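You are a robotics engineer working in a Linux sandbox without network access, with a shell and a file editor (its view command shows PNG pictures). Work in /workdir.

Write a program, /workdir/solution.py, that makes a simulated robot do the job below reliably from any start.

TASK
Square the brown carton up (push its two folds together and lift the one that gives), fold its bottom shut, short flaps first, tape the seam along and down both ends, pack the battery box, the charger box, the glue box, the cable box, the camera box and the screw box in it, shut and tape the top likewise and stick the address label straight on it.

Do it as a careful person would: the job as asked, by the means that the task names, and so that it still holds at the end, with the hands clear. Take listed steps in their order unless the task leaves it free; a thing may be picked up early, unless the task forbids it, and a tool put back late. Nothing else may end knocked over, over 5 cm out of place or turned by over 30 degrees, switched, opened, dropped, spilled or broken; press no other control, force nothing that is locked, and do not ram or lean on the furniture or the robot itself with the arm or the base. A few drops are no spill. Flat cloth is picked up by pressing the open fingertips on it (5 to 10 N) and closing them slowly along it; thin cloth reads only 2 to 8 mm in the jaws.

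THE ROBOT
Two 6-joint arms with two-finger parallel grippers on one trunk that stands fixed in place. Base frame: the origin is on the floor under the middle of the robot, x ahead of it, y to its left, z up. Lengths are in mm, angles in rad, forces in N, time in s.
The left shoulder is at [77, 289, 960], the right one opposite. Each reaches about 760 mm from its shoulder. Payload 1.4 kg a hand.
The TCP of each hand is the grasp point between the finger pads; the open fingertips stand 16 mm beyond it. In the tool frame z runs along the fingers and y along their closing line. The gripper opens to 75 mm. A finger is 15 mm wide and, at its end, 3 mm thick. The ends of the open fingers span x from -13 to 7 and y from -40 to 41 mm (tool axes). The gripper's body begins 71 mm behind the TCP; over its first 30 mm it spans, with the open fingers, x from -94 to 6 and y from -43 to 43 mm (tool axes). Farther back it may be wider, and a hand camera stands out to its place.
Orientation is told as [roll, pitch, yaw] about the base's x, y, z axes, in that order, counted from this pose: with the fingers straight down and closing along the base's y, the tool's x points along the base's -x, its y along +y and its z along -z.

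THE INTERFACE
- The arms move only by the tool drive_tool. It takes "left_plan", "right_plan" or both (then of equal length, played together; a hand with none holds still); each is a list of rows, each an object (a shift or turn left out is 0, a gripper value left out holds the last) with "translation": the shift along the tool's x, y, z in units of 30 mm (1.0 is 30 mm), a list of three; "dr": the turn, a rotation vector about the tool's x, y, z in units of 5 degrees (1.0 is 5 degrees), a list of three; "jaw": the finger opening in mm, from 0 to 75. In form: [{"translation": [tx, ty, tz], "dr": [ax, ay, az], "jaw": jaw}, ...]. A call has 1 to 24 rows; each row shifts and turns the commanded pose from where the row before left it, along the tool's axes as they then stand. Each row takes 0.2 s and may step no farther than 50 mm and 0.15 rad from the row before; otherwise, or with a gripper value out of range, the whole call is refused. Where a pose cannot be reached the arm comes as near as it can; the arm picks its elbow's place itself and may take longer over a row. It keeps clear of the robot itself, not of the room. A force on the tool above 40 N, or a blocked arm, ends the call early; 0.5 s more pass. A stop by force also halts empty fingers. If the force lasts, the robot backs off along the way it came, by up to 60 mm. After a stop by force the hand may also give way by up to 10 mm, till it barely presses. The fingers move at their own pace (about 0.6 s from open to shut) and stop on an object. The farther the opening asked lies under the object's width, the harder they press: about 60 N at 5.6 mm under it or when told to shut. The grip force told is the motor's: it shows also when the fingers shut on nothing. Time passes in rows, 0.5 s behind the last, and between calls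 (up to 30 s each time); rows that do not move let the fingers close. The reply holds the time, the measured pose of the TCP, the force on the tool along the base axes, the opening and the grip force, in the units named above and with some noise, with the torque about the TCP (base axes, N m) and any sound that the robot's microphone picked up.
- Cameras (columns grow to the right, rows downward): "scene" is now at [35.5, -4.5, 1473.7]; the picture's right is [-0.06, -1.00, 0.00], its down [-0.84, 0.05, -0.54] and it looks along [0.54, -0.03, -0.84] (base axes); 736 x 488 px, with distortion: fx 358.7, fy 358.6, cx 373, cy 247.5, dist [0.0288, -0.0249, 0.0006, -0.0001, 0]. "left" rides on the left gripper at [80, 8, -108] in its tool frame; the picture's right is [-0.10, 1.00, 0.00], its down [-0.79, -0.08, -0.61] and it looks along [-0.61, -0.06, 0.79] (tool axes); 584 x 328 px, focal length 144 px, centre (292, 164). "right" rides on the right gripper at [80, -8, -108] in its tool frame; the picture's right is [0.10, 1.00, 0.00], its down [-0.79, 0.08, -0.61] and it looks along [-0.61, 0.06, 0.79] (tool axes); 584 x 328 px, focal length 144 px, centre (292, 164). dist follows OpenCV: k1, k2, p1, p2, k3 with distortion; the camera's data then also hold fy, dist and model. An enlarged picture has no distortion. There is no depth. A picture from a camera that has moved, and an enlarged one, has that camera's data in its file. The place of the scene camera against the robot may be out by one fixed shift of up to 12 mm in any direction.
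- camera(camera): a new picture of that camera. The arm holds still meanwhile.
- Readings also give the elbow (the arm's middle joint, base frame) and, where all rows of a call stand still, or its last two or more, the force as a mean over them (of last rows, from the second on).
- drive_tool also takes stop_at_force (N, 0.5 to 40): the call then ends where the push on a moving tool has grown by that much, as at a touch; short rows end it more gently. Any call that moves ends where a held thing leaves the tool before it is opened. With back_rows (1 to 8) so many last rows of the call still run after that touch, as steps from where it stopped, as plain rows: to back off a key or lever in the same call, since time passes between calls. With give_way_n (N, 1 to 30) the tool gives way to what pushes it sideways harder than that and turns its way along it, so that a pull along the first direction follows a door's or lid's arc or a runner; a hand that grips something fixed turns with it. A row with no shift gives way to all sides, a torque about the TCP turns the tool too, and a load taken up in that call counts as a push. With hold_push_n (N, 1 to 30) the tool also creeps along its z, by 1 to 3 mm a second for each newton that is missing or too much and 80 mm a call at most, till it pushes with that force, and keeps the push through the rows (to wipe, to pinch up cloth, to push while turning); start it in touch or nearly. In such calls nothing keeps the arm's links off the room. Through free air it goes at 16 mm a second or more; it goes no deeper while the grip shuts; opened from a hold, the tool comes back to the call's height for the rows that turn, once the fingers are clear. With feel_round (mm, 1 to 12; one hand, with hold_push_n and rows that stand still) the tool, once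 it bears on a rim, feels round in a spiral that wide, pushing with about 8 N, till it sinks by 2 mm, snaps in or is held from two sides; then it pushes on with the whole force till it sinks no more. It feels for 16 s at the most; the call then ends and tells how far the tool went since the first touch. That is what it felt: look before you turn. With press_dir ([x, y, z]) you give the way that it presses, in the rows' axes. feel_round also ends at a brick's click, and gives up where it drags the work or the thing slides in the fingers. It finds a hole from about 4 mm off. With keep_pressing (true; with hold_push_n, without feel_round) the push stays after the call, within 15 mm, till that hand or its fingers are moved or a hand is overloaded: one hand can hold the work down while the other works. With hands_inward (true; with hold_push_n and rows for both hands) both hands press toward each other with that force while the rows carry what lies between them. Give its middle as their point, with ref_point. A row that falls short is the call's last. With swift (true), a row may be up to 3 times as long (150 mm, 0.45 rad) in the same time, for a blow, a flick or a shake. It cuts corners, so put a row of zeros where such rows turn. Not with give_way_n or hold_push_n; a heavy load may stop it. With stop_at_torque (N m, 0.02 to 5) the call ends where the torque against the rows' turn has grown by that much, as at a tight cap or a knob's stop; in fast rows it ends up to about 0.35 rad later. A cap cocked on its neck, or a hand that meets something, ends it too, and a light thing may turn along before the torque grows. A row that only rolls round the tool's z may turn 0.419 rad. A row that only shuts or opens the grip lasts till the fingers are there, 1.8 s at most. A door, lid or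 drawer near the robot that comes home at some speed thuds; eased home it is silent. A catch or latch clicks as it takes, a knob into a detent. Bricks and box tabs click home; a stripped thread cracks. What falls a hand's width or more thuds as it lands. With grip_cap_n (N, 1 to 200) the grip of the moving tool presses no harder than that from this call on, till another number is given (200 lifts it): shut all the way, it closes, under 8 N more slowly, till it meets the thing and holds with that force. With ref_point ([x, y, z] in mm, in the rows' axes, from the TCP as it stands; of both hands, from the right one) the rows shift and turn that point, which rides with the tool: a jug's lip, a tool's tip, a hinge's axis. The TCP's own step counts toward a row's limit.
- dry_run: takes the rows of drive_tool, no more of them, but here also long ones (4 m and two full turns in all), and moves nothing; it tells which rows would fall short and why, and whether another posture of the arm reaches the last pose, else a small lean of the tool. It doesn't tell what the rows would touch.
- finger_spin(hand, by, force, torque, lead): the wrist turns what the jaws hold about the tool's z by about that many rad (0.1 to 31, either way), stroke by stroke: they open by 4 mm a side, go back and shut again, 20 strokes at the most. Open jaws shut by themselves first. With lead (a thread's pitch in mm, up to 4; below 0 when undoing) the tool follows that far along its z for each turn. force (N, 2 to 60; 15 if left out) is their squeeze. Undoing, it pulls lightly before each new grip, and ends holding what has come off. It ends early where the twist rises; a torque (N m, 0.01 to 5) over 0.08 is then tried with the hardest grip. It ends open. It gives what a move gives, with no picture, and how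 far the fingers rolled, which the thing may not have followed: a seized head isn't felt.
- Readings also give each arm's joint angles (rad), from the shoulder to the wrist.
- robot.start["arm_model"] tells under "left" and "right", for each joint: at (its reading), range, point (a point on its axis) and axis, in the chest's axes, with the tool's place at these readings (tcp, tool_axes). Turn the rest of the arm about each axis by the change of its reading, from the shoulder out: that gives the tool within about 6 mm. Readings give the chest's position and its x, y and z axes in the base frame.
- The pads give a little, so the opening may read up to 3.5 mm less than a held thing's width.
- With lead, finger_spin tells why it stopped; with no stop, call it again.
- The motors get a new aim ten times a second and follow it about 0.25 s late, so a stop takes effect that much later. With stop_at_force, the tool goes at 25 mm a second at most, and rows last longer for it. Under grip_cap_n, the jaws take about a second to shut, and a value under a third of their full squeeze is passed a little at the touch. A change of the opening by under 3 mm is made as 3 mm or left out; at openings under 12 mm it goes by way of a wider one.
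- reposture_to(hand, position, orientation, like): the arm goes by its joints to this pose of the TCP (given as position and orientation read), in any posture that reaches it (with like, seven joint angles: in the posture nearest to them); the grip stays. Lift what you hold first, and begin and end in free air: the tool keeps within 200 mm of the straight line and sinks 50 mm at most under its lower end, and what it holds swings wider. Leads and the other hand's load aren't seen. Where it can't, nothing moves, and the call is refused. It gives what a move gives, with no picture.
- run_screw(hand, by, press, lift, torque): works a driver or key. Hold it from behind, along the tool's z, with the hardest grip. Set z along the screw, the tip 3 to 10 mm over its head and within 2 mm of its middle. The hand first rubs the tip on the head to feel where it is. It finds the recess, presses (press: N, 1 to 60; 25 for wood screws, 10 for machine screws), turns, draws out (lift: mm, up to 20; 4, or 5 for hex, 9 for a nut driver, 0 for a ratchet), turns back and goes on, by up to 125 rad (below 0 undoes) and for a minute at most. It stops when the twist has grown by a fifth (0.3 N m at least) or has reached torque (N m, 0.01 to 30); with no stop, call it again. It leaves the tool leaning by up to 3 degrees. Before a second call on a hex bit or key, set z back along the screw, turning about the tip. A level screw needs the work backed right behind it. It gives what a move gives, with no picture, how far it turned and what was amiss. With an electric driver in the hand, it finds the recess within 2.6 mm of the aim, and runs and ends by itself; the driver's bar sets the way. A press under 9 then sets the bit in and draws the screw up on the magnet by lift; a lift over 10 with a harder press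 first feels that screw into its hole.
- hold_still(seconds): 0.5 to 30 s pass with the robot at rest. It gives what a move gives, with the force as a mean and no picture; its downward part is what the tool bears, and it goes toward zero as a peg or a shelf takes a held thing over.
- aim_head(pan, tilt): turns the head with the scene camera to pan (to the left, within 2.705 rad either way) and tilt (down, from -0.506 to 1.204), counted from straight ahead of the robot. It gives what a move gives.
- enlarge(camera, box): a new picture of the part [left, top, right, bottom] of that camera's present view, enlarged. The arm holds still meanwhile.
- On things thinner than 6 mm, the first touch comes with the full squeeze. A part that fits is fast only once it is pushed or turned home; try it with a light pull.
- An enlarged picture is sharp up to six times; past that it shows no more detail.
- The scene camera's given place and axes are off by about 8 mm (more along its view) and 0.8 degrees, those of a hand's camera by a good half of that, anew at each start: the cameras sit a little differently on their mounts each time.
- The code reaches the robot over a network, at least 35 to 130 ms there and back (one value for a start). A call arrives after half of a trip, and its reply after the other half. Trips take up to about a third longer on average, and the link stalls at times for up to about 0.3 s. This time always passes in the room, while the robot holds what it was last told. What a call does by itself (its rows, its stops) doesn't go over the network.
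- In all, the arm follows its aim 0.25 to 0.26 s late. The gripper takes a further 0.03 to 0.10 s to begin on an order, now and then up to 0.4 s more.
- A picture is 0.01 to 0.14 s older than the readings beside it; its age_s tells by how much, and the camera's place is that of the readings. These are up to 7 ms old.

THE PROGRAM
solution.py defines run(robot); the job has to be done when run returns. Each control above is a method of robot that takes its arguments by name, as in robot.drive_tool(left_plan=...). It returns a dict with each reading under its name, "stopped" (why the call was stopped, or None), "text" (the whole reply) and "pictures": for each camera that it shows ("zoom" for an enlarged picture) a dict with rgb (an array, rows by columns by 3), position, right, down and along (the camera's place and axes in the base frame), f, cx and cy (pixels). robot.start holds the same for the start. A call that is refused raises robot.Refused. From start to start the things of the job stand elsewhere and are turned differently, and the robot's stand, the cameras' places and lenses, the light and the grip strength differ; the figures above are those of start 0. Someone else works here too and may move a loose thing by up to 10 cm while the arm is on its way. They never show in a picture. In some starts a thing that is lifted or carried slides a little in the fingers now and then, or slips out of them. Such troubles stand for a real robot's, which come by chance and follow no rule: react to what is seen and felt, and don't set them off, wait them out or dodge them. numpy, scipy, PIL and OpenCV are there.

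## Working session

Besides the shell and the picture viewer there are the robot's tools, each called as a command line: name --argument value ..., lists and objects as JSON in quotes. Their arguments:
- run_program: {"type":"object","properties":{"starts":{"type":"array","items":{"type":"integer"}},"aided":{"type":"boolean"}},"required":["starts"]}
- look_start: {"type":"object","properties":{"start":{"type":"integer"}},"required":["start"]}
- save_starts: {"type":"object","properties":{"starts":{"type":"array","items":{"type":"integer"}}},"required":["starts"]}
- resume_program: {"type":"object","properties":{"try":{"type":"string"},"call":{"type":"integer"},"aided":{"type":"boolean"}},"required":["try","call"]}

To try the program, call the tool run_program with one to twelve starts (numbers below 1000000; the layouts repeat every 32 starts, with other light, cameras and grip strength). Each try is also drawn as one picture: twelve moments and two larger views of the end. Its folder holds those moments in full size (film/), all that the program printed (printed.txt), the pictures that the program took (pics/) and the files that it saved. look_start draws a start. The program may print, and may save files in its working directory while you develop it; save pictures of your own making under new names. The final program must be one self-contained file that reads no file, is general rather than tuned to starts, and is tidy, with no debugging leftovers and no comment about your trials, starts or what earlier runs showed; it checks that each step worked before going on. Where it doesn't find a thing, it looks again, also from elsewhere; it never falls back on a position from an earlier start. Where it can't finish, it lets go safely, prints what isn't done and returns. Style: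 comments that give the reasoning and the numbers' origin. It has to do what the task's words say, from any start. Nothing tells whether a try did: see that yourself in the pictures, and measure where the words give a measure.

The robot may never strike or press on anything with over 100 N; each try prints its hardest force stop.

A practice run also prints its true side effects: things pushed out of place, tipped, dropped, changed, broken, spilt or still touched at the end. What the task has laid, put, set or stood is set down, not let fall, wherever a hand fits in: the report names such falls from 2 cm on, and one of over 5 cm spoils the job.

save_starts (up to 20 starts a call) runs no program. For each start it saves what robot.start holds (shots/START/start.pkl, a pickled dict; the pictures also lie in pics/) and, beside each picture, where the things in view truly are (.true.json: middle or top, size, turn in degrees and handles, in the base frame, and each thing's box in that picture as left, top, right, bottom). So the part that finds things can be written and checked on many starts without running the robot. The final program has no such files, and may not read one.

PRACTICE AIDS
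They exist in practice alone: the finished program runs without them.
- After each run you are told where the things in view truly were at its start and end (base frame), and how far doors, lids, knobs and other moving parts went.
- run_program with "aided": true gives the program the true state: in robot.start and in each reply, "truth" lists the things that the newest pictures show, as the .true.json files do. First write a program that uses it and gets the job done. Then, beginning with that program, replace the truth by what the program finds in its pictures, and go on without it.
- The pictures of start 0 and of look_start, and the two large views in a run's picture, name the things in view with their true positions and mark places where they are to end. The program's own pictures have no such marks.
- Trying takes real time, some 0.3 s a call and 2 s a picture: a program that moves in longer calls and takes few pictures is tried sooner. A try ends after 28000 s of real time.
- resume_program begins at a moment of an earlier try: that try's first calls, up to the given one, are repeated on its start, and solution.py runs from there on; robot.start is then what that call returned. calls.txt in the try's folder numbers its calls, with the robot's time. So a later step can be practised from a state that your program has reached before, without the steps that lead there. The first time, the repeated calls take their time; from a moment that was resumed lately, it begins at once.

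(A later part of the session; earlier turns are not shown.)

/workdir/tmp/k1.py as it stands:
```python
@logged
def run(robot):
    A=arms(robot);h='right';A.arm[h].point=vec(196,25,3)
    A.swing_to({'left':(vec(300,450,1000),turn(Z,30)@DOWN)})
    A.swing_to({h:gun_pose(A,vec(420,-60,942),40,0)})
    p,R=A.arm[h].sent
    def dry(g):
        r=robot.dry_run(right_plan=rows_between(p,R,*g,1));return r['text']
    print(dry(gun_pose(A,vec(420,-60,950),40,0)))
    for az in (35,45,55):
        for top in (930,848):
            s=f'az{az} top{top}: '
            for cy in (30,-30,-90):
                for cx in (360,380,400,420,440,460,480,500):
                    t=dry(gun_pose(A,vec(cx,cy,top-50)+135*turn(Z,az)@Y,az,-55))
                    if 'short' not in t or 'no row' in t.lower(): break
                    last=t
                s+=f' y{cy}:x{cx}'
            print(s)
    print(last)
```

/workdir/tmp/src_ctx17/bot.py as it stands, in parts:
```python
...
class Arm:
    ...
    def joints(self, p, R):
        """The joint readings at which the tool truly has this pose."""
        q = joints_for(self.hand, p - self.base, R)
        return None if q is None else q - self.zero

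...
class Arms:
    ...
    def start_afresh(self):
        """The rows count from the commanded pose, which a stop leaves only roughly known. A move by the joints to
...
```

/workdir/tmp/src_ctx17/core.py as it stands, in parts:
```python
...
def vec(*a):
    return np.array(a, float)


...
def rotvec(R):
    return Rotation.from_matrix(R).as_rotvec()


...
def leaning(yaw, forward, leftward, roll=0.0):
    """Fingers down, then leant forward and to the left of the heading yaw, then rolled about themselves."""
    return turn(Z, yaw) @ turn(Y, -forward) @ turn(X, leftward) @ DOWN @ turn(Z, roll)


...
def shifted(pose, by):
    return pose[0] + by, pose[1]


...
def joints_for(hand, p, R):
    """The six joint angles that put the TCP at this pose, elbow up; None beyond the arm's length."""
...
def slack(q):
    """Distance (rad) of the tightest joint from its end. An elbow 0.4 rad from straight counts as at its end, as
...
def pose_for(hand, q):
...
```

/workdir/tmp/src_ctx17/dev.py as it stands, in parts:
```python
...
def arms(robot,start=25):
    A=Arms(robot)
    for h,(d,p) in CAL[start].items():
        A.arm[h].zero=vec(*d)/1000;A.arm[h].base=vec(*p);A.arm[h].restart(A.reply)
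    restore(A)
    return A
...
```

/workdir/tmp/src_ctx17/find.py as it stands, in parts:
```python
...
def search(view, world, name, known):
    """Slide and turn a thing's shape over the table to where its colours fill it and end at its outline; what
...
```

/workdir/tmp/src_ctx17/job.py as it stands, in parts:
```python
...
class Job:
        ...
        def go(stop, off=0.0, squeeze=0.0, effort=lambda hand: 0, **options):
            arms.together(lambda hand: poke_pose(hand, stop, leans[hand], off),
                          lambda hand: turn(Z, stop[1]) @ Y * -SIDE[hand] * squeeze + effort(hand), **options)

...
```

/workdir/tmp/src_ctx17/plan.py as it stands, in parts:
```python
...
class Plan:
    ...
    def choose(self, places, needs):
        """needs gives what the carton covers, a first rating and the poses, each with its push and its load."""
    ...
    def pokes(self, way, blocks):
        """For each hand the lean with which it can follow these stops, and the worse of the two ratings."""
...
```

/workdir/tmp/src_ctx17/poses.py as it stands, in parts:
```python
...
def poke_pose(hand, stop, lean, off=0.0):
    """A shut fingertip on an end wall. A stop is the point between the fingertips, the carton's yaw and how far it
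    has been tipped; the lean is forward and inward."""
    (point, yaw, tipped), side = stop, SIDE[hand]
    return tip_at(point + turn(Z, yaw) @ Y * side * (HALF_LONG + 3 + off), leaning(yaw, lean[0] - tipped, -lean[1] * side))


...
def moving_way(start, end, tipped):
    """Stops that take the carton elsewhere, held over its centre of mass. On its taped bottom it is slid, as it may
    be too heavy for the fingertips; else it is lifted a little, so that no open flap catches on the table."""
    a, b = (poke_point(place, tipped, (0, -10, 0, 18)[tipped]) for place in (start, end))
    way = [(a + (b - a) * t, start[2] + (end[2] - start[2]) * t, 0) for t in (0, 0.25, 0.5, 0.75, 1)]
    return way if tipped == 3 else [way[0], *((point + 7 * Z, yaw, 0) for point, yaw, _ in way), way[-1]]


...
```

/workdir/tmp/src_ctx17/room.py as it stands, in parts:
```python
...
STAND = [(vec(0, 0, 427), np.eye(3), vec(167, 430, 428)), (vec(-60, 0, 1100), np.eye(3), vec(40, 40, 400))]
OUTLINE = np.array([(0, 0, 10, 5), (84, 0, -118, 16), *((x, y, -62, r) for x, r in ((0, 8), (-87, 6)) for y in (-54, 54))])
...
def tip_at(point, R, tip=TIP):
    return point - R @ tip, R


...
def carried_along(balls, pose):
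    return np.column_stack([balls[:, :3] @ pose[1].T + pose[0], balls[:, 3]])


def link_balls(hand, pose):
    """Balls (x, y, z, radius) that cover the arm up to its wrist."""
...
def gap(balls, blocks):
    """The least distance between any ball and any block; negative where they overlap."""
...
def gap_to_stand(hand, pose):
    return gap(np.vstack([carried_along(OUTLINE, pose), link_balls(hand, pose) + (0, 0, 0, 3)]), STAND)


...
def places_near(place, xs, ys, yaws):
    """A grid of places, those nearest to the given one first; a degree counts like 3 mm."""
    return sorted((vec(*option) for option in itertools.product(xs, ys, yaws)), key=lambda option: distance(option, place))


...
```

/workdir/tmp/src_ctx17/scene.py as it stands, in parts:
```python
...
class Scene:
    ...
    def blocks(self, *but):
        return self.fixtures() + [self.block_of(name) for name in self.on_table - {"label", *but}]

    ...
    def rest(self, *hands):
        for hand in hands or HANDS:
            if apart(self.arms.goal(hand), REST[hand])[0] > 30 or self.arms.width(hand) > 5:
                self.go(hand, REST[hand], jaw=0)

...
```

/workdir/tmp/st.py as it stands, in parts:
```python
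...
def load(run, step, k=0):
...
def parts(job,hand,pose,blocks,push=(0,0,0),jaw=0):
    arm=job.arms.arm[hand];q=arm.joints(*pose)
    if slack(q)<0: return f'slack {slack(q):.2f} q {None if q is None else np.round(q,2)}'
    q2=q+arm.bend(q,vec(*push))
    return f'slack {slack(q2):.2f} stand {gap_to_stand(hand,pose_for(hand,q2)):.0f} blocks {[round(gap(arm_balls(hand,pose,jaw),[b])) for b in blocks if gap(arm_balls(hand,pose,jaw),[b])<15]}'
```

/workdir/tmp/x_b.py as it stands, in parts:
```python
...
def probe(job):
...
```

```bash
cd /workdir; grep -n -B4 -A1 'EXC' runs/102_start31/log.txt | cut -c1-230 | head -24; sed -n 313,392p src/job.py; sed -n 625,775p src/job.py
```

```text
792-[677 1258]   FIT carton 0.87 [677] [ 437.6 -103.    44.6   89.3   90.    90.    90.    90.    90.    90.    90.    90.     3. ] | true inside [368.0, -34.0, 748.0] -89.0 
793-[678 1258]   FIT label 1.00 [678] [605.1 102.2   0.2 815. ] | true [615.0, 100.0, 815.0] -90.0 tilt 0 @678
794-[678 1258]   > carry
795-[681 1265]    m21 l:[334  24 809] lag[0 0 0] P[0 0 0] w0 
796:[681 1265]    EXC carry Failed("a move was cut short (row 21 (row 21: the arm would meet the robot's body; short by 15.0 mm and 0.035 rad))")
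797:[681 1265]   EXC take_label Failed("a move was cut short (row 21 (row 21: the arm would meet the robot's body; short by 15.0 mm and 0.035 rad))")
798:[681 1265]  EXC stick_label Failed("a move was cut short (row 21 (row 21: the arm would meet the robot's body; short by 15.0 mm and 0.035 rad))")
799-[681 1265] > back_off
--
806-[686 1273]   FIT carton 0.88 [686] [ 437.5 -103.    44.6   89.3   90.    90.    90.    90.    90.    90.    90.    90.     3. ] | true inside [368.0, -34.0, 748.0] -89.0 
807-[687 1273]   FIT label 1.00 [687] [605.1 102.2   0.2 815. ] | true [615.0, 100.0, 815.0] -90.0 tilt 0 @687
808-[687 1273]   > carry
809-[690 1281]    m21 l:[333  26 806] lag[0 0 0] P[0 0 0] w0 
810:[690 1281]    EXC carry Failed("a move was cut short (row 21 (row 21: the arm would meet the robot's body; short by 16.0 mm and 0.035 rad))")
811:[690 1281]   EXC take_label Failed("a move was cut short (row 21 (row 21: the arm would meet the robot's body; short by 16.0 mm and 0.035 rad))")
812:[690 1281]  EXC stick_label Failed("a move was cut short (row 21 (row 21: the arm would meet the robot's body; short by 16.0 mm and 0.035 rad))")
813-[690 1281] > back_off
--
820-[695 1289]   FIT carton 0.88 [695] [ 437.6 -103.    44.6   89.3   90.    90.    90.    90.    90.    90.    90.    90.     3. ] | true inside [368.0, -34.0, 748.0] -89.0 
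821-[696 1289]   FIT label 1.00 [696] [605.1 102.2   0.2 815. ] | true [615.0, 100.0, 815.0] -90.0 tilt 0 @696
822-[696 1289]   > carry
823-[699 1296]    m21 l:[324  20 807] lag[0 0 1] P[0 0 0] w0 
824:[699 1296]    EXC carry Failed("a move was cut short (row 21 (row 21: the arm would meet the robot's body; short by 6.0 mm and 0.017 rad))")
825:[699 1296]   EXC take_label Failed("a move was cut short (row 21 (row 21: the arm would meet the robot's body; short by 6.0 mm and 0.017 rad))")
        self.expect(WALLS, 88)

    def square_up(self):
        for _ in range(4):
            if self.carton[WALLS] < 25:
                self.expect(WALLS, 2)
                self.lay_ready()
            self.square_once()
            self.arms.arm["left"].point = TIP
            self.check_carton(self.supposing(WALLS, 55), self.supposing(WALLS, 5))
            if self.carton[WALLS] > 85:
                self.plan.keep_out = self.plan.keep_out_when_square
                return
        raise Failed("the walls spring back")

    # ---- moving the carton

    def carry(self, way_from):
        """Both fingertips squeeze the end walls and take the carton through the stops that way_from gives."""
        arms, way = self.arms, way_from(self.carton)
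        leans, mark = self.plan.pokes(way, self.scene.blocks("carton"))
        if mark < -0.6:
            raise Failed("the hands cannot get at the carton's ends")

        def go(stop, off=0.0, squeeze=0.0, effort=lambda hand: 0, **options):
            arms.together(lambda hand: poke_pose(hand, stop, leans[hand], off),
                          lambda hand: turn(Z, stop[1]) @ Y * -SIDE[hand] * squeeze + effort(hand), **options)

        def share(last, stop, hand):
            """Each hand bears half the weight in the air, and half the friction, a third of that, on the table."""
            half = (CARTON_WEIGHT + BOX_WEIGHT * len(self.packed)) / 2
            if way[1][0][2] > way[0][0][2] + 1:
                return half * Z * (stop is not way[-1])
            return half / 3 * unit(poke_pose(hand, stop, leans[hand])[0] - poke_pose(hand, last, leans[hand])[0])

        for hand in HANDS:
            self.scene.go(hand, poke_pose(hand, way[0], leans[hand], 40), jaw=0)
        if not self.scene.locate("carton", [self.scene.look(hand) for hand in HANDS], (8, 8, 3, 3), play=15):
            self.confirm_carton()
        way = way_from(self.carton)
        go(way[0], 17)
        arms.settle(*HANDS, within=2, tries=2)
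        go(way[0], 2, step=5)
        go(way[0], squeeze=squeeze_for(way), rows=4)
        if abs(np.linalg.norm(arms.spot("left") - arms.spot("right")) - 2 * (HALF_LONG + CARD)) > 15:
            raise Failed("the fingertips are not on the end walls")
        # An arm that pauses far behind its command may be taken for blocked, and would then let go.
        with arms.without_pause():
            for last, stop in zip(way, way[1:]):
                go(stop, squeeze=squeeze_for(way), effort=functools.partial(share, last, stop), step=18, rows=3)
            go(way[-1], rows=3)
        go(way[-1], 40, step=8)

    def move_to(self, place):
        for _ in range(3):
            if distance(self.carton, place) < 14:
                return
            self.carry(lambda start: moving_way(start, place, self.tipped))
            self.expect(slice(3), place)
            self.check_carton()
        raise Failed("the carton does not go where it should")

    def tip_till(self, tipped):
        """The open tube is taken only once, straight from where it was squared up: each squeeze may shear it."""
        self.check_carton()
        for _ in range(5):
            if self.tipped == tipped:
                return
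            if self.tipped > 0:
                self.move_to(self.plan.tipping)
            elif self.carton[WALLS] < 75:
                self.square_up()
            before = self.carton
            self.carry(lambda start: tipping_way(start, self.plan.tipping, self.tipped))
            self.expect([0, 1, 2, TIPPED], (*self.plan.tipping, self.tipped + 1))
            self.check_carton(before)
        raise Failed("the carton does not tip over")

    # ---- flaps

    # ---- label

    def take_label(self):
        arms, scene, plan = self.arms, self.scene, self.plan
        self.check_carton()
        self.world["label"] = np.r_[scene.feeder, LABEL_HEIGHT]
        if not scene.locate("label", [scene.look_closer("label")], (8, 8, 3)):
            scene.find("label")
        scene.feeder = self.world["label"][:3]
        if plan.labelling_needs(self.carton[:3])[1] < 0.5:
            self.move_to(plan.choose(places_near(self.carton, range(325, 461, 15), range(-20, -261, -20), range(0, 61, 15)), plan.labelling_needs))
        grasp = plan.label_grasp(self.carton)[0]

        def pose(along, up):
            return label_pose(self.world["label"], along, self.world["label"][3] + up, *grasp)

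        def on_feeder():
            return scene.locate("label", [scene.look("left")], (5, 5, 2, 5), play=12)

        scene.go("left", pose(-95, 30), jaw=24)
        if not on_feeder():
            raise Failed("the label is not where it was")
        arms.line("left", pose(-75, 0), step=12)
        arms.settle("left")
        arms.line("left", pose(LABEL_GRIP, 0), step=6)
        arms.settle("left", tries=2)
        # The label will slant as the fingers do: they rise first, so that they do not dig it into the feeder.
        rise = LABEL_STIFF * cos(grasp[2])
        arms.line("left", pose(LABEL_GRIP, rise), step=3)
        arms.grip("left", 0)
        arms.follow({"left": [pose(LABEL_GRIP - back, rise + up) for back, up in ((10, 8), (30, 25), (60, 60), (100, 140))]}, step=7)
        if on_feeder():
            raise Failed("the label has stayed on its feeder")
        self.held["left"] = "label", grasp[:2]
        # It hangs down at about 47 degrees.
        hanging = np.array([(21, 0, -22, 38), (50, 0, -51, 38)])
        arms.arm["left"].carried = carried_along(hanging, inverse(label_pose(np.zeros(3), 0, 0, *grasp[:2])))

    def stick_label(self):
        arms, scene = self.arms, self.scene
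        if not self.holds("left"):
            self.take_label()
        top, spot, grasp = TOP[3], label_spot(self.carton), self.held["left"][1]
        scene.go("left", label_pose(spot, -11, top + 110, *grasp))
        arms.line("left", label_pose(spot, -11, top + 88, *grasp))
        arms.settle("left")
        # Its far end touches first, and the hand swings down about that.
        arms.follow({"left": [label_pose(spot, along, top + up, *grasp) for along, up in ((-11, 70), (-21, 55), (-31, 35), (-39, 18), (-42, 10))]}, step=6)
        arms.arm["left"].carried = EMPTY

        def dab(along, across, then=lambda: None):
            arms.line("right", dab_pose(spot, along, across, 12), step=15)
            arms.line("right", dab_pose(spot, along, across), push=-4 * Z, step=4)
            then()
            arms.line("right", dab_pose(spot, along, across, 12), push=0 * Z, step=6)

        def let_go():
            arms.grip("left", 14)
            arms.line("left", label_pose(spot, -85, top + 11, *grasp), step=5)
            self.forget("left")

        scene.go("right", dab_pose(spot, 42, 0, 40), jaw=0)
        dab(42, 0, let_go)
        arms.line("left", label_pose(spot, -130, top + 50, *grasp))
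        scene.rest("left")
        for along, across in ((0, 0), (-42, 22), (-42, -22), (42, -22), (42, 22)):
            dab(along, across)
        arms.shift("right", 40 * Z)
        self.check_carton()
        self.world["label"] = np.r_[spot, top]
        if not scene.locate("label", [scene.look_closer("carton")]):
            raise Failed("the label is not on the carton")

    def return_gun(self):
        for _ in range(4):
            self.refind("gun")
            if self.holds("right") and self.plan.grasp_room("gun", self.gun_home, self.held["right"][1], self.scene.blocks("gun")) > -0.8:
                self.put("right", self.gun_home)
            self.lay_gun_down()
            # Well within the 50 mm and 30 degrees that are allowed.
            if np.linalg.norm((self.world["gun"] - self.gun_home)[:2]) < 25 and abs(wrap(self.world["gun"][2] - self.gun_home[2])) < 15:
                return
            blocks = self.scene.blocks("gun")
            grasp, mark = best_of(grasps_for("gun"), lambda grasp: min(self.plan.grasp_room("gun", self.world["gun"], grasp, blocks),
                                                                      self.plan.grasp_room("gun", self.gun_home, squared(grasp), blocks)))
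            if mark < -0.3:
                self.park("gun")
            else:
                self.take("gun", grasp)
        raise Failed("the tape gun could not be put back")

    # ---- the whole

    def free_hands(self):
        """Whatever is still held is laid down."""
        if self.holds("left") and self.held["left"][0] in BOXES:
            self.park(self.held["left"][0])
        self.scene.rest()

    def steps(self):
        def closing(end):
            return [(f"fold the {end} flaps", self.fold_flaps), (f"tape the {end}", self.tape)]

        return [("look round", self.look_round), ("make room", self.make_room), ("square the carton up", self.square_up),
                ("turn its bottom up", lambda: self.tip_till(1)), *closing("bottom"), ("stand it upright", lambda: self.tip_till(3)),
                *((f"pack the {name} box", functools.partial(self.pack, name)) for name in BOXES),
                *closing("top"), ("stick the label on", self.stick_label)]

    def back_off(self):
        """Stop pushing, then draw the hands back along their fingers and up; out of the carton straight up."""
        arms = self.arms
        arms.play(both(lambda hand: [arms.pose(hand)] * 3), push=both(lambda hand: 0 * Z))
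        for hand in HANDS:
            if not self.holds(hand):
                self.forget(hand)
            p, R = arms.goal(hand)
            if hand == "left" and self.tipped == 3 and p[2] < TOP[3] + 60 and gap(np.array([(*p, 0)]), [self.scene.block_of("carton")]) < -15 \
                    and self.carton[self.flaps(short=True)].max() < 45:
                arms.line(hand, self.over_carton(), step=12)
                continue
            options = [(p - back * R[:, 2] + up * Z, R) for back, up in ((35, 35), (0, 45), (40, 0), (0, 0))]
            if self.held.get(hand, "-")[0] == "gun" and abs(R[2, 2]) < 0.5:
                # The roller comes off an end wall first.
                outward = turn(Z, self.carton[2]) @ Y
                outward *= np.sign(outward @ (arms.spot(hand) - local(self.carton, 0, 0, 0)))
                options = [(p + out * outward + up * Z, R) for out, up in ((25, 70), (0, 70), (0, 0))]
            arms.line(hand, best_of(options, lambda pose: 1 + self.scene.room(hand, pose, []))[0], step=12)

    def attempt(self, name, step):
        """Each step begins by looking, so after a mishap it can simply be begun again."""
        for _ in range(6):
            try:
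                step()
                return True
            except (Failed, self.robot.Refused) as trouble:
                print(f"{name}: {trouble}")
            try:
                self.back_off()
            except (Failed, self.robot.Refused) as trouble:
                print(f"backing off: {trouble}")
        return False


def run(robot):
    job = Job(robot)
    steps = job.steps()
    while steps and job.attempt(*steps[0]):
        del steps[0]
    tidying = [("put the tape gun back", job.return_gun)] * (job.gun_home is not None) + [("clear the hands", job.free_hands)]
    steps += [step for step in tidying if not job.attempt(*step)]
    print("Not done: " + "; ".join(name for name, _ in steps) if steps else "The parcel is packed, taped and labelled.")
```

```bash
cd /workdir; sed -n 9,146p src/plan.py; grep -n 'def poke_pose' -B1 -A32 src/poses.py | cut -d- -f2-; grep -n 'def gap_to_stand' -B8 -A10 src/room.py | cut -d- -f2-
```

```text
class Plan:
    """The work places. Each is the one nearest to a handy spot at which all the poses of its step are in reach and
    clear of the fixtures. keep_out is the space that the steps need, as balls; loose things must leave it."""

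    def __init__(self, scene):
        self.scene, self.near = scene, scene.world["table"][0][0]
        self.fixtures, self.keep_out, self.missed = scene.fixtures(), np.zeros((0, 4)), []
        flat, handy = scene.world["carton"][:3], vec(np.clip(self.near + 110, 400, 430), -50, 0)
        xs, ys = range(340, 461, 15), range(-5, -171, -15)
        self.tipping = self.choose(places_near(handy, xs, ys, [0]), self.tipping_needs)
        # Both arms reach a seam only when it runs slantwise, from far right to near left.
        self.taping = self.choose(places_near(vec(430, -105, 44), range(400, 451, 10), range(-75, -136, -10), (41, 44, 47)), self.taping_needs)
        self.packing = self.choose([self.tipping] + places_near(self.tipping, xs, ys, [0]), self.packing_needs)
        self.keep_out_when_square = self.keep_out
        options = places_near(flat, range(425, 561, 15), range(-60, -281, -20), (-16, -8, 0, 8, 16))
        self.squaring = self.choose([flat] + options if abs(flat[2]) < 20 else options, self.squaring_needs)
        self.drag_route(flat)

    def choose(self, places, needs):
        """needs gives what the carton covers, a first rating and the poses, each with its push and its load."""
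        best = -math.inf

        def rating(place):
            nonlocal best
            covered, mark, poses = needs(place)
            mark = min(mark, gap(covered, self.fixtures) / 12)
            for hand, pose, push, carried in poses if mark > best else ():
                mark = min(mark, self.scene.room(hand, pose, self.fixtures, push, carried=carried))
                if mark <= best:
                    break
            best = max(best, mark)
            return mark

        place, _ = best_of(places, rating)
        covered, _, poses = needs(place)
        self.keep_out = np.vstack([self.keep_out, covered, *(arm_balls(hand, pose, 0, carried) for hand, pose, _, carried in poses)])
        self.keep_out = self.keep_out[self.keep_out[:, 2] - self.keep_out[:, 3] < TABLE + 75]
        return place

    def support(self, place, least):
        """The rating of a place that must be at least so far from the table's near edge."""
        return (place[0] - self.near - least) / 15

    def pokes(self, way, blocks):
        """For each hand the lean with which it can follow these stops, and the worse of the two ratings."""
        tips = way[-1][2] > 0
        leans = [(forward, inward) for inward in (42, 36, 50, 58) + (() if tips else (30, 26))
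                 for forward in ((70, 64, 76, 58) if tips else (40, 55, 65, 75, 25, 10))]

        def rating(hand, lean):
            mark = math.inf
            for stop, off in ((way[0], 40), (way[-1], 40), (way[0], 0), (way[len(way) // 2], 0), (way[-1], 0)):
                push = turn(Z, stop[1]) @ Y * -SIDE[hand] * (0 if off else squeeze_for(way))
                mark = min(mark, self.scene.room(hand, poke_pose(hand, stop, lean, off), blocks, push))
                if mark < -1:
                    break
            return mark

        found = both(lambda hand: best_of(leans, functools.partial(rating, hand)))
        return both(lambda hand: found[hand][0]), min(mark for _, mark in found.values())

    def poking(self, way):
        leans, _ = self.pokes(way, self.fixtures)
        for hand, stop, off in itertools.product(HANDS, (way[0], way[-1]), (0, 40)):
            yield hand, poke_pose(hand, stop, leans[hand], off), turn(Z, stop[1]) @ Y * -SIDE[hand] * (0 if off else squeeze_for(way)), EMPTY

    @staticmethod
    def folding(place, top):
        for hand in HANDS:
            for angle, off in ((0, 18), (90, 3)):
                for pose_of in (short_flap_pose, long_flap_pose):
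                    yield hand, shifted(pose_of(hand, place, top, angle, off), (0 if angle else 35) * Z), (0, 0, 0), EMPTY

    def squaring_needs(self, place):
        def poses():
            yield "left", ledge_pose(place, -150, TABLE), (0, 0, -3), EMPTY
            yield "left", ledge_pose(place, -125, TABLE + CARD), LEDGE_PUSH, EMPTY
            for angle in (0, 30, 148):
                yield "right", lifting_pose(place, angle), (0, 0, 0), EMPTY
            yield "right", shifted(lifting_pose(place, 0), -20 * Y), (0, 0, 0), EMPTY
            yield from self.poking(way)

        way = tipping_way(place, self.tipping, 0)
        borne = min(self.support(place, 150), self.support(local(place, -35, -305, 0), 20))
        return np.vstack([flat_footprint(place, HALF_LONG + 70), swept_by(way)]), borne, poses()

    def tipping_needs(self, place):
        def poses():
            yield from self.folding(place, TOP[1])
            for tipped in (1, 2):
                yield from self.poking(tipping_way(place, place, tipped))
        return footprint(place, (-148, 148), (-126, 126)), self.support(place, 50), poses()

    def taping_needs(self, place):
        """The roller pushes the carton along and turns it a little: the poses for the last wall and for the way back allow for that."""
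        held = gun_in_hand(np.zeros(6))
        leaving = ((160, 10, -55), (160, -54, -58), (205, -58, -25), (205, 55, -25))

        def poses():
            for tipped, top in TOP.items():
                for along, up, pitch in ((-165, -55, 25), (-130, 12, 25), *leaving):
                    yield "right", taping_pose(place, held, along, top + up, pitch), (0, 0, 0), balls_of("gun", held)
                for pose_of, above in ((straddle_pose, 75), (pin_pose, 30)):
                    yield "left", pose_of(place, top, 0), HOLD_PUSH, EMPTY
                    yield "left", pose_of(place, top, above), (0, 0, 0), EMPTY
                yield from self.poking(moving_way(self.tipping, place, tipped))
            yield from self.poking(moving_way(place + (8, 10, 4), self.tipping, 1))

        # The robot keeps its arms 25 mm farther apart than their balls need; the gun may come 10 mm into them.
        pinning, between = arm_balls("left", pin_pose(place, TOP[1], 0), 0), math.inf
        for pose in (taping_pose(place, held, along, TOP[1] + up, pitch) for along, up, pitch in leaving):
            between = min(between, gap_between(pinning, arm_balls("right", pose, 22)) - 25, gap_between(pinning, balls_of("gun", compose(pose, held))) + 10)
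        covered = np.vstack([footprint((*place[:2], yaw), (-92, 92), (-126, 150)) for yaw in (0, place[2] / 2, place[2])])
        return covered, min(self.support(place, 65), between / 12), poses()

    def packing_needs(self, place):
        def poses():
            yield from self.folding(place, TOP[3])
            yield "left", entry_pose(place, 24), (0, 0, 0), EMPTY
            for name in BOXES:
                yield "left", packing_pose(place, name, grasps_for(name, upright=True)[0]), (0, 0, 0), EMPTY
        return footprint(place, (-92, 92), (-126, 126)), self.support(place, 40), poses()

    def label_grasp(self, place):
        """The roll, skew and lean with which the left hand gets at the label past the shut carton, and their rating.
        Steep fingers bend the label against its feeder, and may squeeze it out."""
        label, carton = self.scene.world["label"], (*on_table(place, MIDDLE[3]), vec(HALF_WIDE, HALF_LONG, HALF_HIGH) + CARD)
        return best_of([(roll, skew, lean) for lean in (78, 70, 60) for skew in (0, -18, -35, 18) for roll in (90, -90)], lambda grasp: min(
            0.45 if grasp[2] < 70 else 1, *(self.scene.room("left", label_pose(label, along, LABEL_HEIGHT, *grasp), [carton], jaw=26) for along in (-95, LABEL_GRIP)),
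            *(self.scene.room("left", label_pose(label_spot(place), along, TOP[3] + up, *grasp[:2]), []) for along, up in ((-11, 110), (-85, 11)))))

    def labelling_needs(self, place):
        def poses():
            yield "right", dab_pose(label_spot(place), -42, 22), (0, 0, -4), EMPTY
            yield "right", dab_pose(label_spot(place), 42, 22, 40), (0, 0, 0), EMPTY
            yield from self.poking(moving_way(self.taping, place, 3))
        return footprint(place, (-92, 92), (-126, 126)), min(self.support(place, 65), self.label_grasp(place)[1]), poses()


19:def poke_pose(hand, stop, lean, off=0.0):
    """A shut fingertip on an end wall. A stop is the point between the fingertips, the carton's yaw and how far it
    has been tipped; the lean is forward and inward."""
    (point, yaw, tipped), side = stop, SIDE[hand]
    return tip_at(point + turn(Z, yaw) @ Y * side * (HALF_LONG + 3 + off), leaning(yaw, lean[0] - tipped, -lean[1] * side))


def short_flap_pose(hand, place, top, angle, off=3.0):
    """A fingertip outside a short flap. Past 100 degrees it moves toward the crease and stands more upright,
    to stay clear of the end wall."""
    side, past = SIDE[hand], max(angle - 100, 0)
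    arm = 68 - 0.3 * past
    point = local(place, 0, side * (HALF_LONG + 1 - arm * sin(angle) + off * cos(angle)), top - 4 + arm * cos(angle) + off * sin(angle))
    return tip_at(point, leaning(place[2], 5, -side * (28 - 0.3 * past), 90 * side))


def long_flap_pose(hand, place, top, angle, off=3.0):
    """The left fingertip outside the near long flap, the right one outside the far flap, leant as its reach needs."""
    side, arm = SIDE[hand], 67 - 0.12 * max(angle - 50, 0)
    point = local(place, -side * (HALF_WIDE + 2 - arm * sin(angle) + off * cos(angle)), 5 * side - 5, top - 1 + arm * cos(angle) + off * sin(angle))
    forward = 10 if hand == "left" else np.clip(6 + (math.hypot(place[0] + 25, place[1] + 280) - 450) / 2.5, 6, 24)
    return tip_at(point, leaning(place[2], forward, -48 * side, 90 * side))


def straddle_pose(place, top, above):
    """The open left fingers astride the seam, one on each long flap. They stand as upright as the arm's reach
    allows: so they can press hardest."""
    lean = max(25 + (math.hypot(place[0] - 60, place[1] - 300) - 550) / 5, 21) + above / 6
    return tip_at(local(place, 0, 45, top + 1 + above), leaning(place[2], 0, -lean, 90), TIP_CORNER)


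def pin_pose(place, top, above):
    """The left fingertip on the far flap, beside the roller's track."""
    """The least distance between any ball and any block; negative where they overlap."""
    least = 1000.0
    for middle, K, half in blocks:
        beyond = np.abs((balls[:, :3] - middle) @ K) - half
        least = min(least, (np.linalg.norm(np.maximum(beyond, 0), axis=1) + np.minimum(beyond.max(1), 0) - balls[:, 3]).min())
    return least


64:def gap_to_stand(hand, pose):
    return gap(np.vstack([carried_along(OUTLINE, pose), link_balls(hand, pose) + (0, 0, 0, 3)]), STAND)


def gap_between(balls, others):
    return (np.linalg.norm(balls[:, None, :3] - others[:, :3], axis=2) - balls[:, 3:] - others[:, 3]).min()


def footprint(place, ahead, left):
    """Balls just over the table that fill these two ranges, ahead of and left of a place."""
    spans = [np.linspace(low + 10, high - 10, int((high - low) / 22) + 1) for low, high in (ahead, left)]
```

```bash
cd /workdir; sed -n 1,36p src/room.py; sed -n 1,18p src/poses.py; grep -n 'def moving_way' -A16 src/poses.py | cut -d- -f2-; cat > tmp/c1.py <<'E'
exec(open('/workdir/tmp/st.py').read())
np.set_printoptions(precision=0,suppress=True,linewidth=200)
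job=load('102_start31','stick the label on'); plan=job.plan
c=job.carton; print(c[:3], job.world['left'])
to=plan.choose(places_near(c, range(325, 461, 15), range(-20, -261, -20), range(0, 61, 15)), plan.labelling_needs); print(to)
way=moving_way(c,to,3); leans,mark=plan.pokes(way,job.scene.blocks('carton')); print(leans,mark)
for stop,off in ((way[0],40),(way[0],0),(way[-1],0),(way[-1],40)):
    p=poke_pose('left',stop,leans['left'],off); print(p[0],parts(job,'left',p,[]))
arm=job.arms.arm['left']; paths=[]
job.arms.play=lambda p,**k: paths.append(p['left'])
job.scene.go('left',poke_pose('left',way[0],leans['left'],40),jaw=0)
print([round(gap_to_stand('left',pose_for('left',arm.joints(*p)))) for p in paths[0]])
E
OMP_NUM_THREADS=1 python3 -W ignore tmp/c1.py; grep '^\[\(69[7-9]\|70[0-9]\|71[0-2]\)' runs/102_start31/log.txt | grep ' m[0-9]' | cut -c1-150
```

```text
# ---------------------------------------------------------------- keeping clear

# A finger as balls (x, y from its pad, z, radius), then the gripper's body and the camera on its stalk.
FINGER_BALLS = np.array([(-8, 1, 12, 4), (2, 1, 12, 4), (-20, 3, -15, 6), (0, 3, -15, 6), (-55, 8, -55, 8), (-3, 8, -55, 8), (-35, 25, -55, 8)])
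BODY_BALLS = np.array([(-44 + r * cos(a), 0.85 * r * sin(a), z, 12) for z, r in ((-81, 38), (-100, 38), (-135, 28), (-166, 25)) for a in range(0, 360, 45)]
                      + [(30, 0, -112, 10), (55, 0, -112, 10), (83, 0, -112, 22)])
# The robot keeps its arms off its own stand and the post of its head, by an outline of the hand that is somewhat
# wider than the hand itself. Both were measured with dry_run.
STAND = [(vec(0, 0, 427), np.eye(3), vec(167, 430, 428)), (vec(-60, 0, 1100), np.eye(3), vec(40, 40, 400))]
OUTLINE = np.array([(0, 0, 10, 5), (84, 0, -118, 16), *((x, y, -62, r) for x, r in ((0, 8), (-87, 6)) for y in (-54, 54))])
TABLE_TOP = vec(600, 0, TABLE - 50), np.eye(3), vec(420, 1100, 50)


def tip_at(point, R, tip=TIP):
    return point - R @ tip, R


def local(place, *point):
    """A point given ahead of and left of a place (x, y, yaw), and by its height over the floor."""
    return vec(place[0], place[1], 0) + turn(Z, place[2]) @ vec(*point)


def cuboid(shape, K):
    """Middle, axes and half sizes of the block with these axes that holds the shape."""
    corners = np.vstack([points for _, points in shape]) @ K
    return K @ (corners.max(0) + corners.min(0)) / 2, K, np.ptp(corners, axis=0) / 2


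def carried_along(balls, pose):
    return np.column_stack([balls[:, :3] @ pose[1].T + pose[0], balls[:, 3]])


def link_balls(hand, pose):
    """Balls (x, y, z, radius) that cover the arm up to its wrist."""


# ---------------------------------------------------------------- the hands' poses at the carton

def ledge_pose(place, ahead, height):
    """The left fingertip's corner at the near edge of the flat carton, leant so far that the rising flap misses
    it; leant more to the right where the carton is hard to reach."""
    return tip_at(local(place, ahead, -16, height), leaning(place[2], 34, -np.clip(25 - (place[1] + 150) / 4, 25, 45), 90), TIP_CORNER)


def lifting_pose(place, angle, table=TABLE + 2.5):
    """The right fingers as a wedge under the right fold; as that rises they move to the face of its wall."""
    R = leaning(place[2] - 12, 10, 40)
    at_fold = local(place, -35, -HALF_LONG - 172 * cos(angle), table + 2 + 172 * sin(angle)) + R[:, 2] * min(4 + angle, 25)
    on_wall = local(place, -20, -HALF_LONG - 150 * cos(angle) - 8 * sin(angle), table + 2 + 150 * sin(angle) - 8 * cos(angle))
    return tip_at(at_fold + (on_wall - at_fold) * np.clip((angle - 60) / 30, 0, 1), R)


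160:def moving_way(start, end, tipped):
    """Stops that take the carton elsewhere, held over its centre of mass. On its taped bottom it is slid, as it may
    be too heavy for the fingertips; else it is lifted a little, so that no open flap catches on the table."""
    a, b = (poke_point(place, tipped, (0, -10, 0, 18)[tipped]) for place in (start, end))
    way = [(a + (b - a) * t, start[2] + (end[2] - start[2]) * t, 0) for t in (0, 0.25, 0.5, 0.75, 1)]
    return way if tipped == 3 else [way[0], *((point + 7 * Z, yaw, 0) for point, yaw, _ in way), way[-1]]


def tipping_way(start, end, tipped):
    """Stops that turn the carton a quarter round its centre of mass, its lowest edge 20 mm over the table. It comes
    toward the robot before it goes aside, to pass the label feeder."""
    offset = 13 if tipped else 0
    a, b = poke_point(start, tipped, offset), poke_point(end, tipped + 1, offset)
    way = [(a, start[2], 0)]
    for angle in range(0, 91, 15):
        point = a + (b - a) * vec(sin(angle), angle / 90, 0)
        point[2] = TABLE + 20 + (a[2] - TABLE) * cos(angle) + (b[2] - TABLE) * sin(angle)
[ 437. -103.   45.] [-1. -0.  0.  7. -2. -0. 24.  3. -7.]
[ 430. -120.   45.]
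{'left': (25, 42), 'right': (55, 30)} 1.1801497504786085
[310.  15. 820.] slack 0.45 stand 12 blocks []
[338. -13. 820.] slack 0.61 stand 19 blocks []
[330. -31. 820.] slack 0.59 stand 15 blocks []
[302.  -3. 820.] slack 0.51 stand 12 blocks []
[52, 52, 52, 52, 52, 52, 52, 52, 52, 52, 52, 52, 52, 52, 52, 52, 52, 52, 52, 41, 40, 12]
[699 1296]    m21 l:[324  20 807] lag[0 0 1] P[0 0 0] w0 
[700 1298]  m3 l:[324  20 807] lag[0 0 0] P[0 0 0] w0 r:[ 150 -538  980] lag[0 0 0] P[0 0 0] w0 
[701 1300]  m6 l:[300  28 867] lag[0 1 0] P[0 0 0] w0 
[702 1300]  m1 r:[ 150 -538  980] lag[0 0 0] P[0 0 0] w0 
[703 1305]   m19 l:[150 543 983] lag[1 0 1] P[0 0 0] w0 
[706 1310]    m21 l:[323  14 810] lag[ 0 -1  1] P[0 0 0] w0 
[707 1315]    m19 r:[ 551 -217  810] lag[ 1 -2  1] P[0 0 0] w0 
[710 1316]    m1 l:[341  -4 813] lag[-2  1 -2] P[0 0 0] w0 r:[ 534 -202  806] lag[ 2 -1  5] P[0 0 0] w0 
[711 1317]    m1 l:[339  -4 811] lag[ 0  0 -1] P[0 0 0] w0 r:[ 535 -203  811] lag[1 1 0] P[0 0 0] w0 
[712 1318]    m3 l:[350 -15 813] lag[-1  1 -2] P[0 0 0] w0 r:[ 528 -193  813] lag[-2  2 -2] P[0 0 0] w0 
```

```bash
cd /workdir; grep -l dry_run tmp/*.py src/*.py | tr '\n' ' '; sed -n 36,52p src/room.py; cat mk.sh
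```

```text
    """Balls (x, y, z, radius) that cover the arm up to its wrist."""
    q = joints_for(hand, *pose)
    if q is None:
        return EMPTY
    swung, fore = from_rotvec(-SIDE[hand] * q[0] * Z), q[1] + q[2] - FORE_BEND
    upper, forearm = (length * swung @ vec(math.sin(angle), 0, math.cos(angle)) for length, angle in ((UPPER, q[1]), (FORE, fore)))
    elbow, wrist = SHOULDER[hand] + 20 * swung @ X + upper, pose[0] - pose[1] @ TCP_FROM_WRIST
    links = [(*(elbow - upper * t), 50) for t in (0.25, 0.5, 0.75, 1)] + [(*(elbow + forearm * t), 50 - 10 * t) for t in (0, 0.25, 0.5, 0.75, 1)]
    # The wrist's motor juts out square to the last link.
    motor = np.cross(wrist - elbow - forearm, swung @ Y) / WRIST_LINK
    return np.vstack([links, (*wrist, 40), (*(wrist + 36 * motor), 30), (*(wrist + 66 * motor), 32)])


def arm_balls(hand, pose, width, carried=EMPTY):
    """The same for the hand, what it carries, and the arm."""
    finger = FINGER_BALLS + (0, width / 2, 0, 0)
    return np.vstack([carried_along(np.vstack([finger, finger * (1, -1, 1, 1), BODY_BALLS, carried]), pose), link_balls(hand, pose)])
#!/bin/bash
# mk.sh [extra files]: build solution.py from src (+ dev extras)
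cd /workdir; ./build.sh src/core.py src/bot.py src/things.py src/see.py src/find.py src/room.py src/poses.py src/scene.py src/plan.py src/job.py "$@"
```

```bash
cd /workdir; cat tmp/x_probe.py | head -60; ls -la tmp/k1.py tmp/p1.py; head -40 tmp/p1.py
```

```text
def run(robot):
    job=Job(robot);A=job.arms;job.scene.rest();out=[];held=gun_in_hand(np.zeros(6))
    for top,g,yaw,y in itertools.product((875,790,985),(-58,-25),(35,50),(-20,-80,-140,-200)):
        pose=lambda x:taping_pose((x,y,yaw),held,165 if g<-40 else 200,top,g)
        q1=joints_for('right',*pose(480))
        if slack(q1)<0: continue
        q0=A.arm['right'].q;qm=joints_for('right',*taping_pose((480,-100,42),held,0,1000,0))
        way=[pose_for('right',q0+(qm-q0)*t) for t in (.33,.66,1)]+[pose_for('right',qm+(q1-qm)*t) for t in (.33,.66,1)]+[pose(x) for x in range(465,240,-15)]
        rows=[];a=A.arm['right'].sent
        for b in way: rows.append(dict(translation=(a[1].T@(b[0]-a[0])/30).tolist(),dr=(np.degrees(rotvec(a[1].T@b[1]))/5).tolist()));a=b
        out.append(((top,g,yaw,y),way,robot.dry_run(right_plan=rows)['text']))
    pickle.dump(out,open('probe.pkl','wb'));print(len(out))
-rw-r--r-- 1 agent agent  800 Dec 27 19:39 tmp/k1.py
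-rw-r--r-- 1 agent agent 2619 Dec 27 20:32 tmp/p1.py
FLIP=tool_axes(-Z,X);roller=FLIP.T@(ROLLER-vec(-55,HANDLE_Y,0))
GB=np.array([(*(FLIP.T@(p-vec(-55,HANDLE_Y,0))),r) for p,r in ((ROLL,56),(ROLLER,14),(vec(-140,HANDLE_Y,0),16))])
def steps(x,y):
    P=(x,y,0);T=(x,y,42);D={}
    D['square']=[('left',ledge_pose(P,a,h)) for a,h in ((-160,746),(-131,746),(-160,800))]+[('right',lifting_pose(P,a)) for a in (0,30,60,90,135)]
    D['flip']=[(h,poke_pose(h,vec(x,y,z),0,f,o)) for h in HANDS for z,f,o in ((849,70,165),(829,70,123),(920,25,123),(895,-20,123),(876,-20,165),(807,-20,165))]
    D['short']=[(h,short_flap_pose(h,P,top,a)) for h in HANDS for top in (930,846) for a in (0,45,90,155)]
    D['long']=[(h,long_flap_pose(h,P,top,a,o)) for h in HANDS for top in (930,846) for a,o in ((0,18),(45,3),(90,3))]
    D['turn']=[(h,poke_pose(h,vec(x,y,z),yw,15 if h=='left' else 55,o)) for h in HANDS for z in (880,810) for yw in (0,42) for o in (123,165)]
    D['hold']=[('left',p) for top in (930,846) for p in (straddle_pose(T,top,75),straddle_pose(T,top,0),pin_pose(T,top,0),pin_pose(T,top,40))]
    D['tape']=[('right',taping_pose(T,roller,a,top+z,g)) for top in (930,846) for a,z,g in ((-170,-55,25),(-135,-55,25),(-130,12,25),(-30,12,20),(40,12,0),(100,12,-50),(135,10,-55),(135,-52,-58),(175,-52,-50),(175,50,-40))]
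    D['pack']=[('left',p) for p in (packing_pose(P,0,-15,960,10,15),packing_pose(P,0,-15,753,0,0),packing_pose(P,0,-15,800,0,0),packing_pose(P,45,-15,770,22,0),packing_pose(P,45,-15,800,18,0),packing_pose(P,-45,-15,765,-18,5))]
    return D

import pickle
def run(robot):
    A=Arms(robot);A.swing_to({h:(vec(250,SIDE[h]*520,1000),turn(Z,SIDE[h]*50)@DOWN) for h in HANDS},jaw={h:0 for h in HANDS});out=[]
    for y in (0,-60,-120):
        for k,v in steps(420,y).items():
            if k in('short','pack'): continue
            for i,(h,(p,R)) in enumerate(v):
                if gap(arm_balls(h,(p-110*X,R),0),[STAND])>25: continue
                for d in (60,40,20,0,-20):
                    if reach(h,p+d*X,R)>.02: break
                else: continue
                qs=[A.arm[h].q,joints_for(h,p+d*X+50*Z,R)]
                if slack(qs[1])<0: qs[1]=joints_for(h,p+d*X,R)
                way=[pose_for(h,qs[0]+(qs[1]-qs[0])*t) for t in np.linspace(.1,1,10)]+[(p+d*X,R)]+[(p-e*X,R) for e in range(-d+20,130,20)]
                rows=[];a=A.arm[h].sent
                for b in way: rows.append(dict(translation=(a[1].T@(b[0]-a[0])/30).tolist(),dr=(np.degrees(rotvec(a[1].T@b[1]))/5).tolist()));a=b
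                out.append((k,i,y,h,way,robot.dry_run(**{h+'_plan':rows})['text']))
    pickle.dump(out,open('probe.pkl','wb'));print(len(out))
```

```bash
cd /workdir; cat > tmp/x_probe.py <<'E'
import pickle
def run(robot):
    job=Job(robot);A=job.arms;A.start_afresh();job.scene.rest();out=[];rng=np.random.default_rng(1)
    while len(out)<150:
        yaw,f,i,z=rng.choice([0,25,45,60]),rng.uniform(-25,75),rng.uniform(24,60),rng.choice([800,810,825,845,880]);roll=rng.choice([0,0,0,90])
        pose=lambda x:tip_at(vec(x,20,z),leaning(yaw,f,-i,roll))
        xs=[x for x in range(420,180,-2) if gap_to_stand('left',pose(x))<45]
        if not xs: continue
        xs=range(xs[0],xs[0]-18*5,-5)
        if min(slack(joints_for('left',*pose(x))) for x in xs)<0.03: continue
        q1=joints_for('left',*pose(xs[0]+30));q0=A.arm['left'].q;qm=q1+vec(0,-.3,0,.3,0,0)
        way=[pose_for('left',q0+(qm-q0)*t) for t in (.25,.5,.75,1)]+[pose_for('left',q1)]+[pose(x) for x in xs]
        rows=[];a=A.arm['left'].sent
        for b in way: rows.append(dict(translation=(a[1].T@(b[0]-a[0])/30).tolist(),dr=(np.degrees(rotvec(a[1].T@b[1]))/5).tolist()));a=b
        out.append(((yaw,f,i,z,roll),way,robot.dry_run(left_plan=rows)['text']))
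    pickle.dump(out,open('probe.pkl','wb'));print(len(out), out[0][2][:600])
E
./mk.sh tmp/x_probe.py
```

```text
(no output)
```

run_program --starts '[31]' --aided true

```text
start 31: the program ran to its end; ended at 34 s after 154 calls; force stops 0; side effects: none; picture: runs/103_start31/film.png
truly, at the start (base frame, mm): battery box middle [328.0, 129.0, 749.0], turned -31.0 degrees; brown carton inside top [372.0, -164.0, 828.0], turned -84.0 degrees; charger box middle [671.0, 226.0, 757.0], turned -136.0 degrees; glue box middle [369.0, 299.0, 753.0], turned -85.0 degrees; cable box middle [423.0, 5.0, 752.0], turned 3.0 degrees; camera box middle [554.0, 219.0, 751.0], turned 177.0 degrees; screw box middle [463.0, 127.0, 750.0], turned -125.0 degrees; address label middle [615.0, 100.0, 815.0], turned -90.0 degrees; brown carton left bottom flap middle [323.0, -133.0, 749.0], turned to 0.0 degrees (shut 90.0, open 0.0); brown carton front bottom flap middle [323.0, -169.0, 742.0], turned to 0.0 degrees (shut 90.0, open 0.0); brown carton left wall middle [413.0, -124.0, 749.0], turned to 2.0 degrees (shut 90.0, open 0.0); brown carton left top flap middle [502.0, -116.0, 749.0], turned to 0.0 degrees (shut 90.0, open 0.0); brown carton back bottom flap middle [340.0, -338.0, 752.0], turned to 0.0 degrees (shut 90.0, open 0.0); brown carton back wall middle [433.0, -328.0, 752.0], turned to 178.0 degrees (shut 90.0, open 0.0); brown carton back top flap middle [526.0, -319.0, 752.0], turned to 0.0 degrees (shut 90.0, open 0.0); label feeder middle [641.0, 100.0, 777.0], turned -90.0 degrees
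truly, at the end (base frame, mm): battery box middle [328.0, 129.0, 749.0], turned -31.0 degrees; brown carton inside top [372.0, -164.0, 828.0], turned -84.0 degrees; charger box middle [671.0, 226.0, 757.0], turned -136.0 degrees; glue box middle [369.0, 299.0, 753.0], turned -85.0 degrees; cable box middle [423.0, 5.0, 752.0], turned 3.0 degrees; camera box middle [554.0, 219.0, 751.0], turned 177.0 degrees; screw box middle [463.0, 127.0, 750.0], turned -125.0 degrees; address label middle [615.0, 100.0, 815.0], turned -90.0 degrees; brown carton right bottom flap middle [347.0, -372.0, 745.0], turned to -0.0 degrees (shut 90.0, open 0.0); brown carton back bottom flap middle [340.0, -338.0, 752.0], turned to 0.0 degrees (shut 90.0, open 0.0); red tape gun middle [492.0, -573.0, 769.0], turned 20.0 degrees; brown carton back wall middle [433.0, -328.0, 752.0], turned to 178.0 degrees (shut 90.0, open 0.0)
truly, parts that move: brown carton left bottom flap turns from 90 (shut) to 0 (open) degrees: 0 at the start, 0 to 0 on the way, 0 at the end; brown carton front bottom flap turns from 90 (shut) to 0 (open) degrees: 0 at the start, 0 to 0 on the way, 0 at the end; brown carton left wall turns from 90 (shut) to 0 (open) degrees: 2 at the start, 2 to 2 on the way, 2 at the end; brown carton left top flap turns from 90 (shut) to 0 (open) degrees: 0 at the start, 0 to 0 on the way, 0 at the end; brown carton back bottom flap turns from 90 (shut) to 0 (open) degrees: 0 at the start, 0 to 0 on the way, 0 at the end; brown carton back wall turns from 90 (shut) to 0 (open) degrees: 178 at the start, 178 to 178 on the way, 178 at the end; brown carton back top flap turns from 90 (shut) to 0 (open) degrees: 0 at the start, 0 to 0 on the way, 0 at the end; brown carton right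 bottom flap turns from 90 (shut) to 0 (open) degrees: -0 at the start, -0 to -0 on the way, -0 at the end
150 left hand would fall short: row 22, 23 (row 22: the arm would meet the robot's body; short by 3.0 mm and 0.0 rad; no clear posture reaches the last pose from here; it does with the tool turned by [0.017, 0.262, -0.035] rad about the base axes)
```

```bash
cd /workdir; cat > tmp/c6.py <<'E'
exec(open('/workdir/tmp/v2.py').read())
import re
np.set_printoptions(precision=0,suppress=True,linewidth=200)
out=pickle.load(open('/workdir/runs/103_start31/probe.pkl','rb')); D=[]
for key,way,text in out:
    m=re.search(r"row (\d+): the arm would meet the robot's body; short by ([\d.]+) mm",text)
    if not m: continue
    k=int(m.group(1))-1
    if k<6: print('early',np.array(key),text[:90]); continue
    p=shifted(way[k],float(m.group(2))*X)
    balls=np.vstack([carried_along(OUTLINE,p),link_balls('left',p)+(0,0,0,3)])
    g=[gap(b[None],STAND) for b in balls]
    D.append((min(g),int(np.argmin(g)),key,p))
pickle.dump(D,open('/workdir/tmp/stand2.pkl','wb'))
D.sort(key=lambda d:-d[0]); print(len(D), np.array([d[0] for d in D]))
for g,k,key,p in D[:16]: print(round(g),k,np.array(key),p[1].T@X*100,p[1].T@Z*100, carried_along(OUTLINE,p)[1])
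E
OMP_NUM_THREADS=1 python3 -W ignore tmp/c6.py
```

```text
early [ 25.  75.  33. 810.  90.] left hand would fall short: row 6, 7, 8, 9, 10, 11, 12, 13, 14, 15, 16, 17, 18, 19, 20, 21
86 [  9.   7.   7.   7.   6.   5.   5.   4.   4.   4.   4.   3.   3.   2.   2.   2.   2.   2.   1.   1.   1.   0.   0.   0.   0.  -0.  -0.  -0.  -0.  -1.  -1.  -1.  -1.  -1.  -1.  -1.  -1.  -1.  -2.
  -2.  -2.  -2.  -2.  -2.  -2.  -2.  -2.  -2.  -2.  -2.  -2.  -3.  -3.  -3.  -4.  -4.  -4.  -4.  -4.  -5.  -5.  -6.  -6.  -6.  -7.  -7.  -7.  -9.  -9. -10. -10. -10. -10. -11. -12. -13. -13. -14.
 -14. -14. -14. -16. -17. -17. -18. -18.]
9 1 [ 45.  24.  32. 800.   0.] [-65. -45.  61.] [-40. -48. -78.] [187. -19. 869.  16.]
7 0 [ 25.  25.  25. 845.   0.] [-82. -22.  53.] [-42. -39. -82.] [ 43.  17. 918.  16.]
7 1 [ 25.   4.  52. 800.   0.] [-90. -21.  37.] [ -7. -79. -61.] [176.  77. 876.  16.]
7 1 [ 45.  28.  30. 810.   0.] [-62. -45.  64.] [-47. -44. -76.] [183. -26. 871.  16.]
6 1 [ 60.  28.  46. 825.   0.] [-44. -43.  79.] [-47. -64. -61.] [185. -36. 866.  16.]
5 1 [ 60.  24.  43. 810.   0.] [-46. -50.  74.] [-41. -62. -67.] [186. -38. 864.  16.]
5 14 [ 25.  62.  47. 800.  90.] [29. 43. 85.] [-34.  88. -32.] [297. 152. 813.  16.]
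4 1 [ 45.  37.  33. 825.   0.] [-56. -36.  74.] [-60. -43. -67.] [185. -25. 862.  16.]
4 14 [ 60.  74.  51. 810.  90.] [-17.  14.  98.] [-22.  96. -17.] [257.  86. 814.  16.]
4 1 [ 60.  29.  38. 810.   0.] [-44. -53.  73.] [-49. -54. -68.] [186. -48. 859.  16.]
4 1 [ 60.  48.  48. 810.   0.] [-34. -31.  89.] [-74. -50. -46.] [187. -39. 807.  16.]
3 1 [ 60.  42.  45. 800.   0.] [-37. -38.  85.] [-68. -52. -53.] [186. -44. 812.  16.]
3 1 [ 45.  56.  34. 845.   0.] [-40. -26.  88.] [-82. -31. -47.] [186. -27. 836.  16.]
2 0 [ 25.  -8.  41. 845.   0.] [-90. -40.  19.] [ 13. -66. -74.] [ 74.  70. 956.  16.]
2 1 [ 60.  48.  55. 845.   0.] [-34. -19.  92.] [-74. -55. -38.] [185. -25. 832.  16.]
2 1 [ 25.  31.  42. 825.   0.] [-78.  -0.  63.] [-51. -57. -64.] [181.  48. 866.  16.]
```

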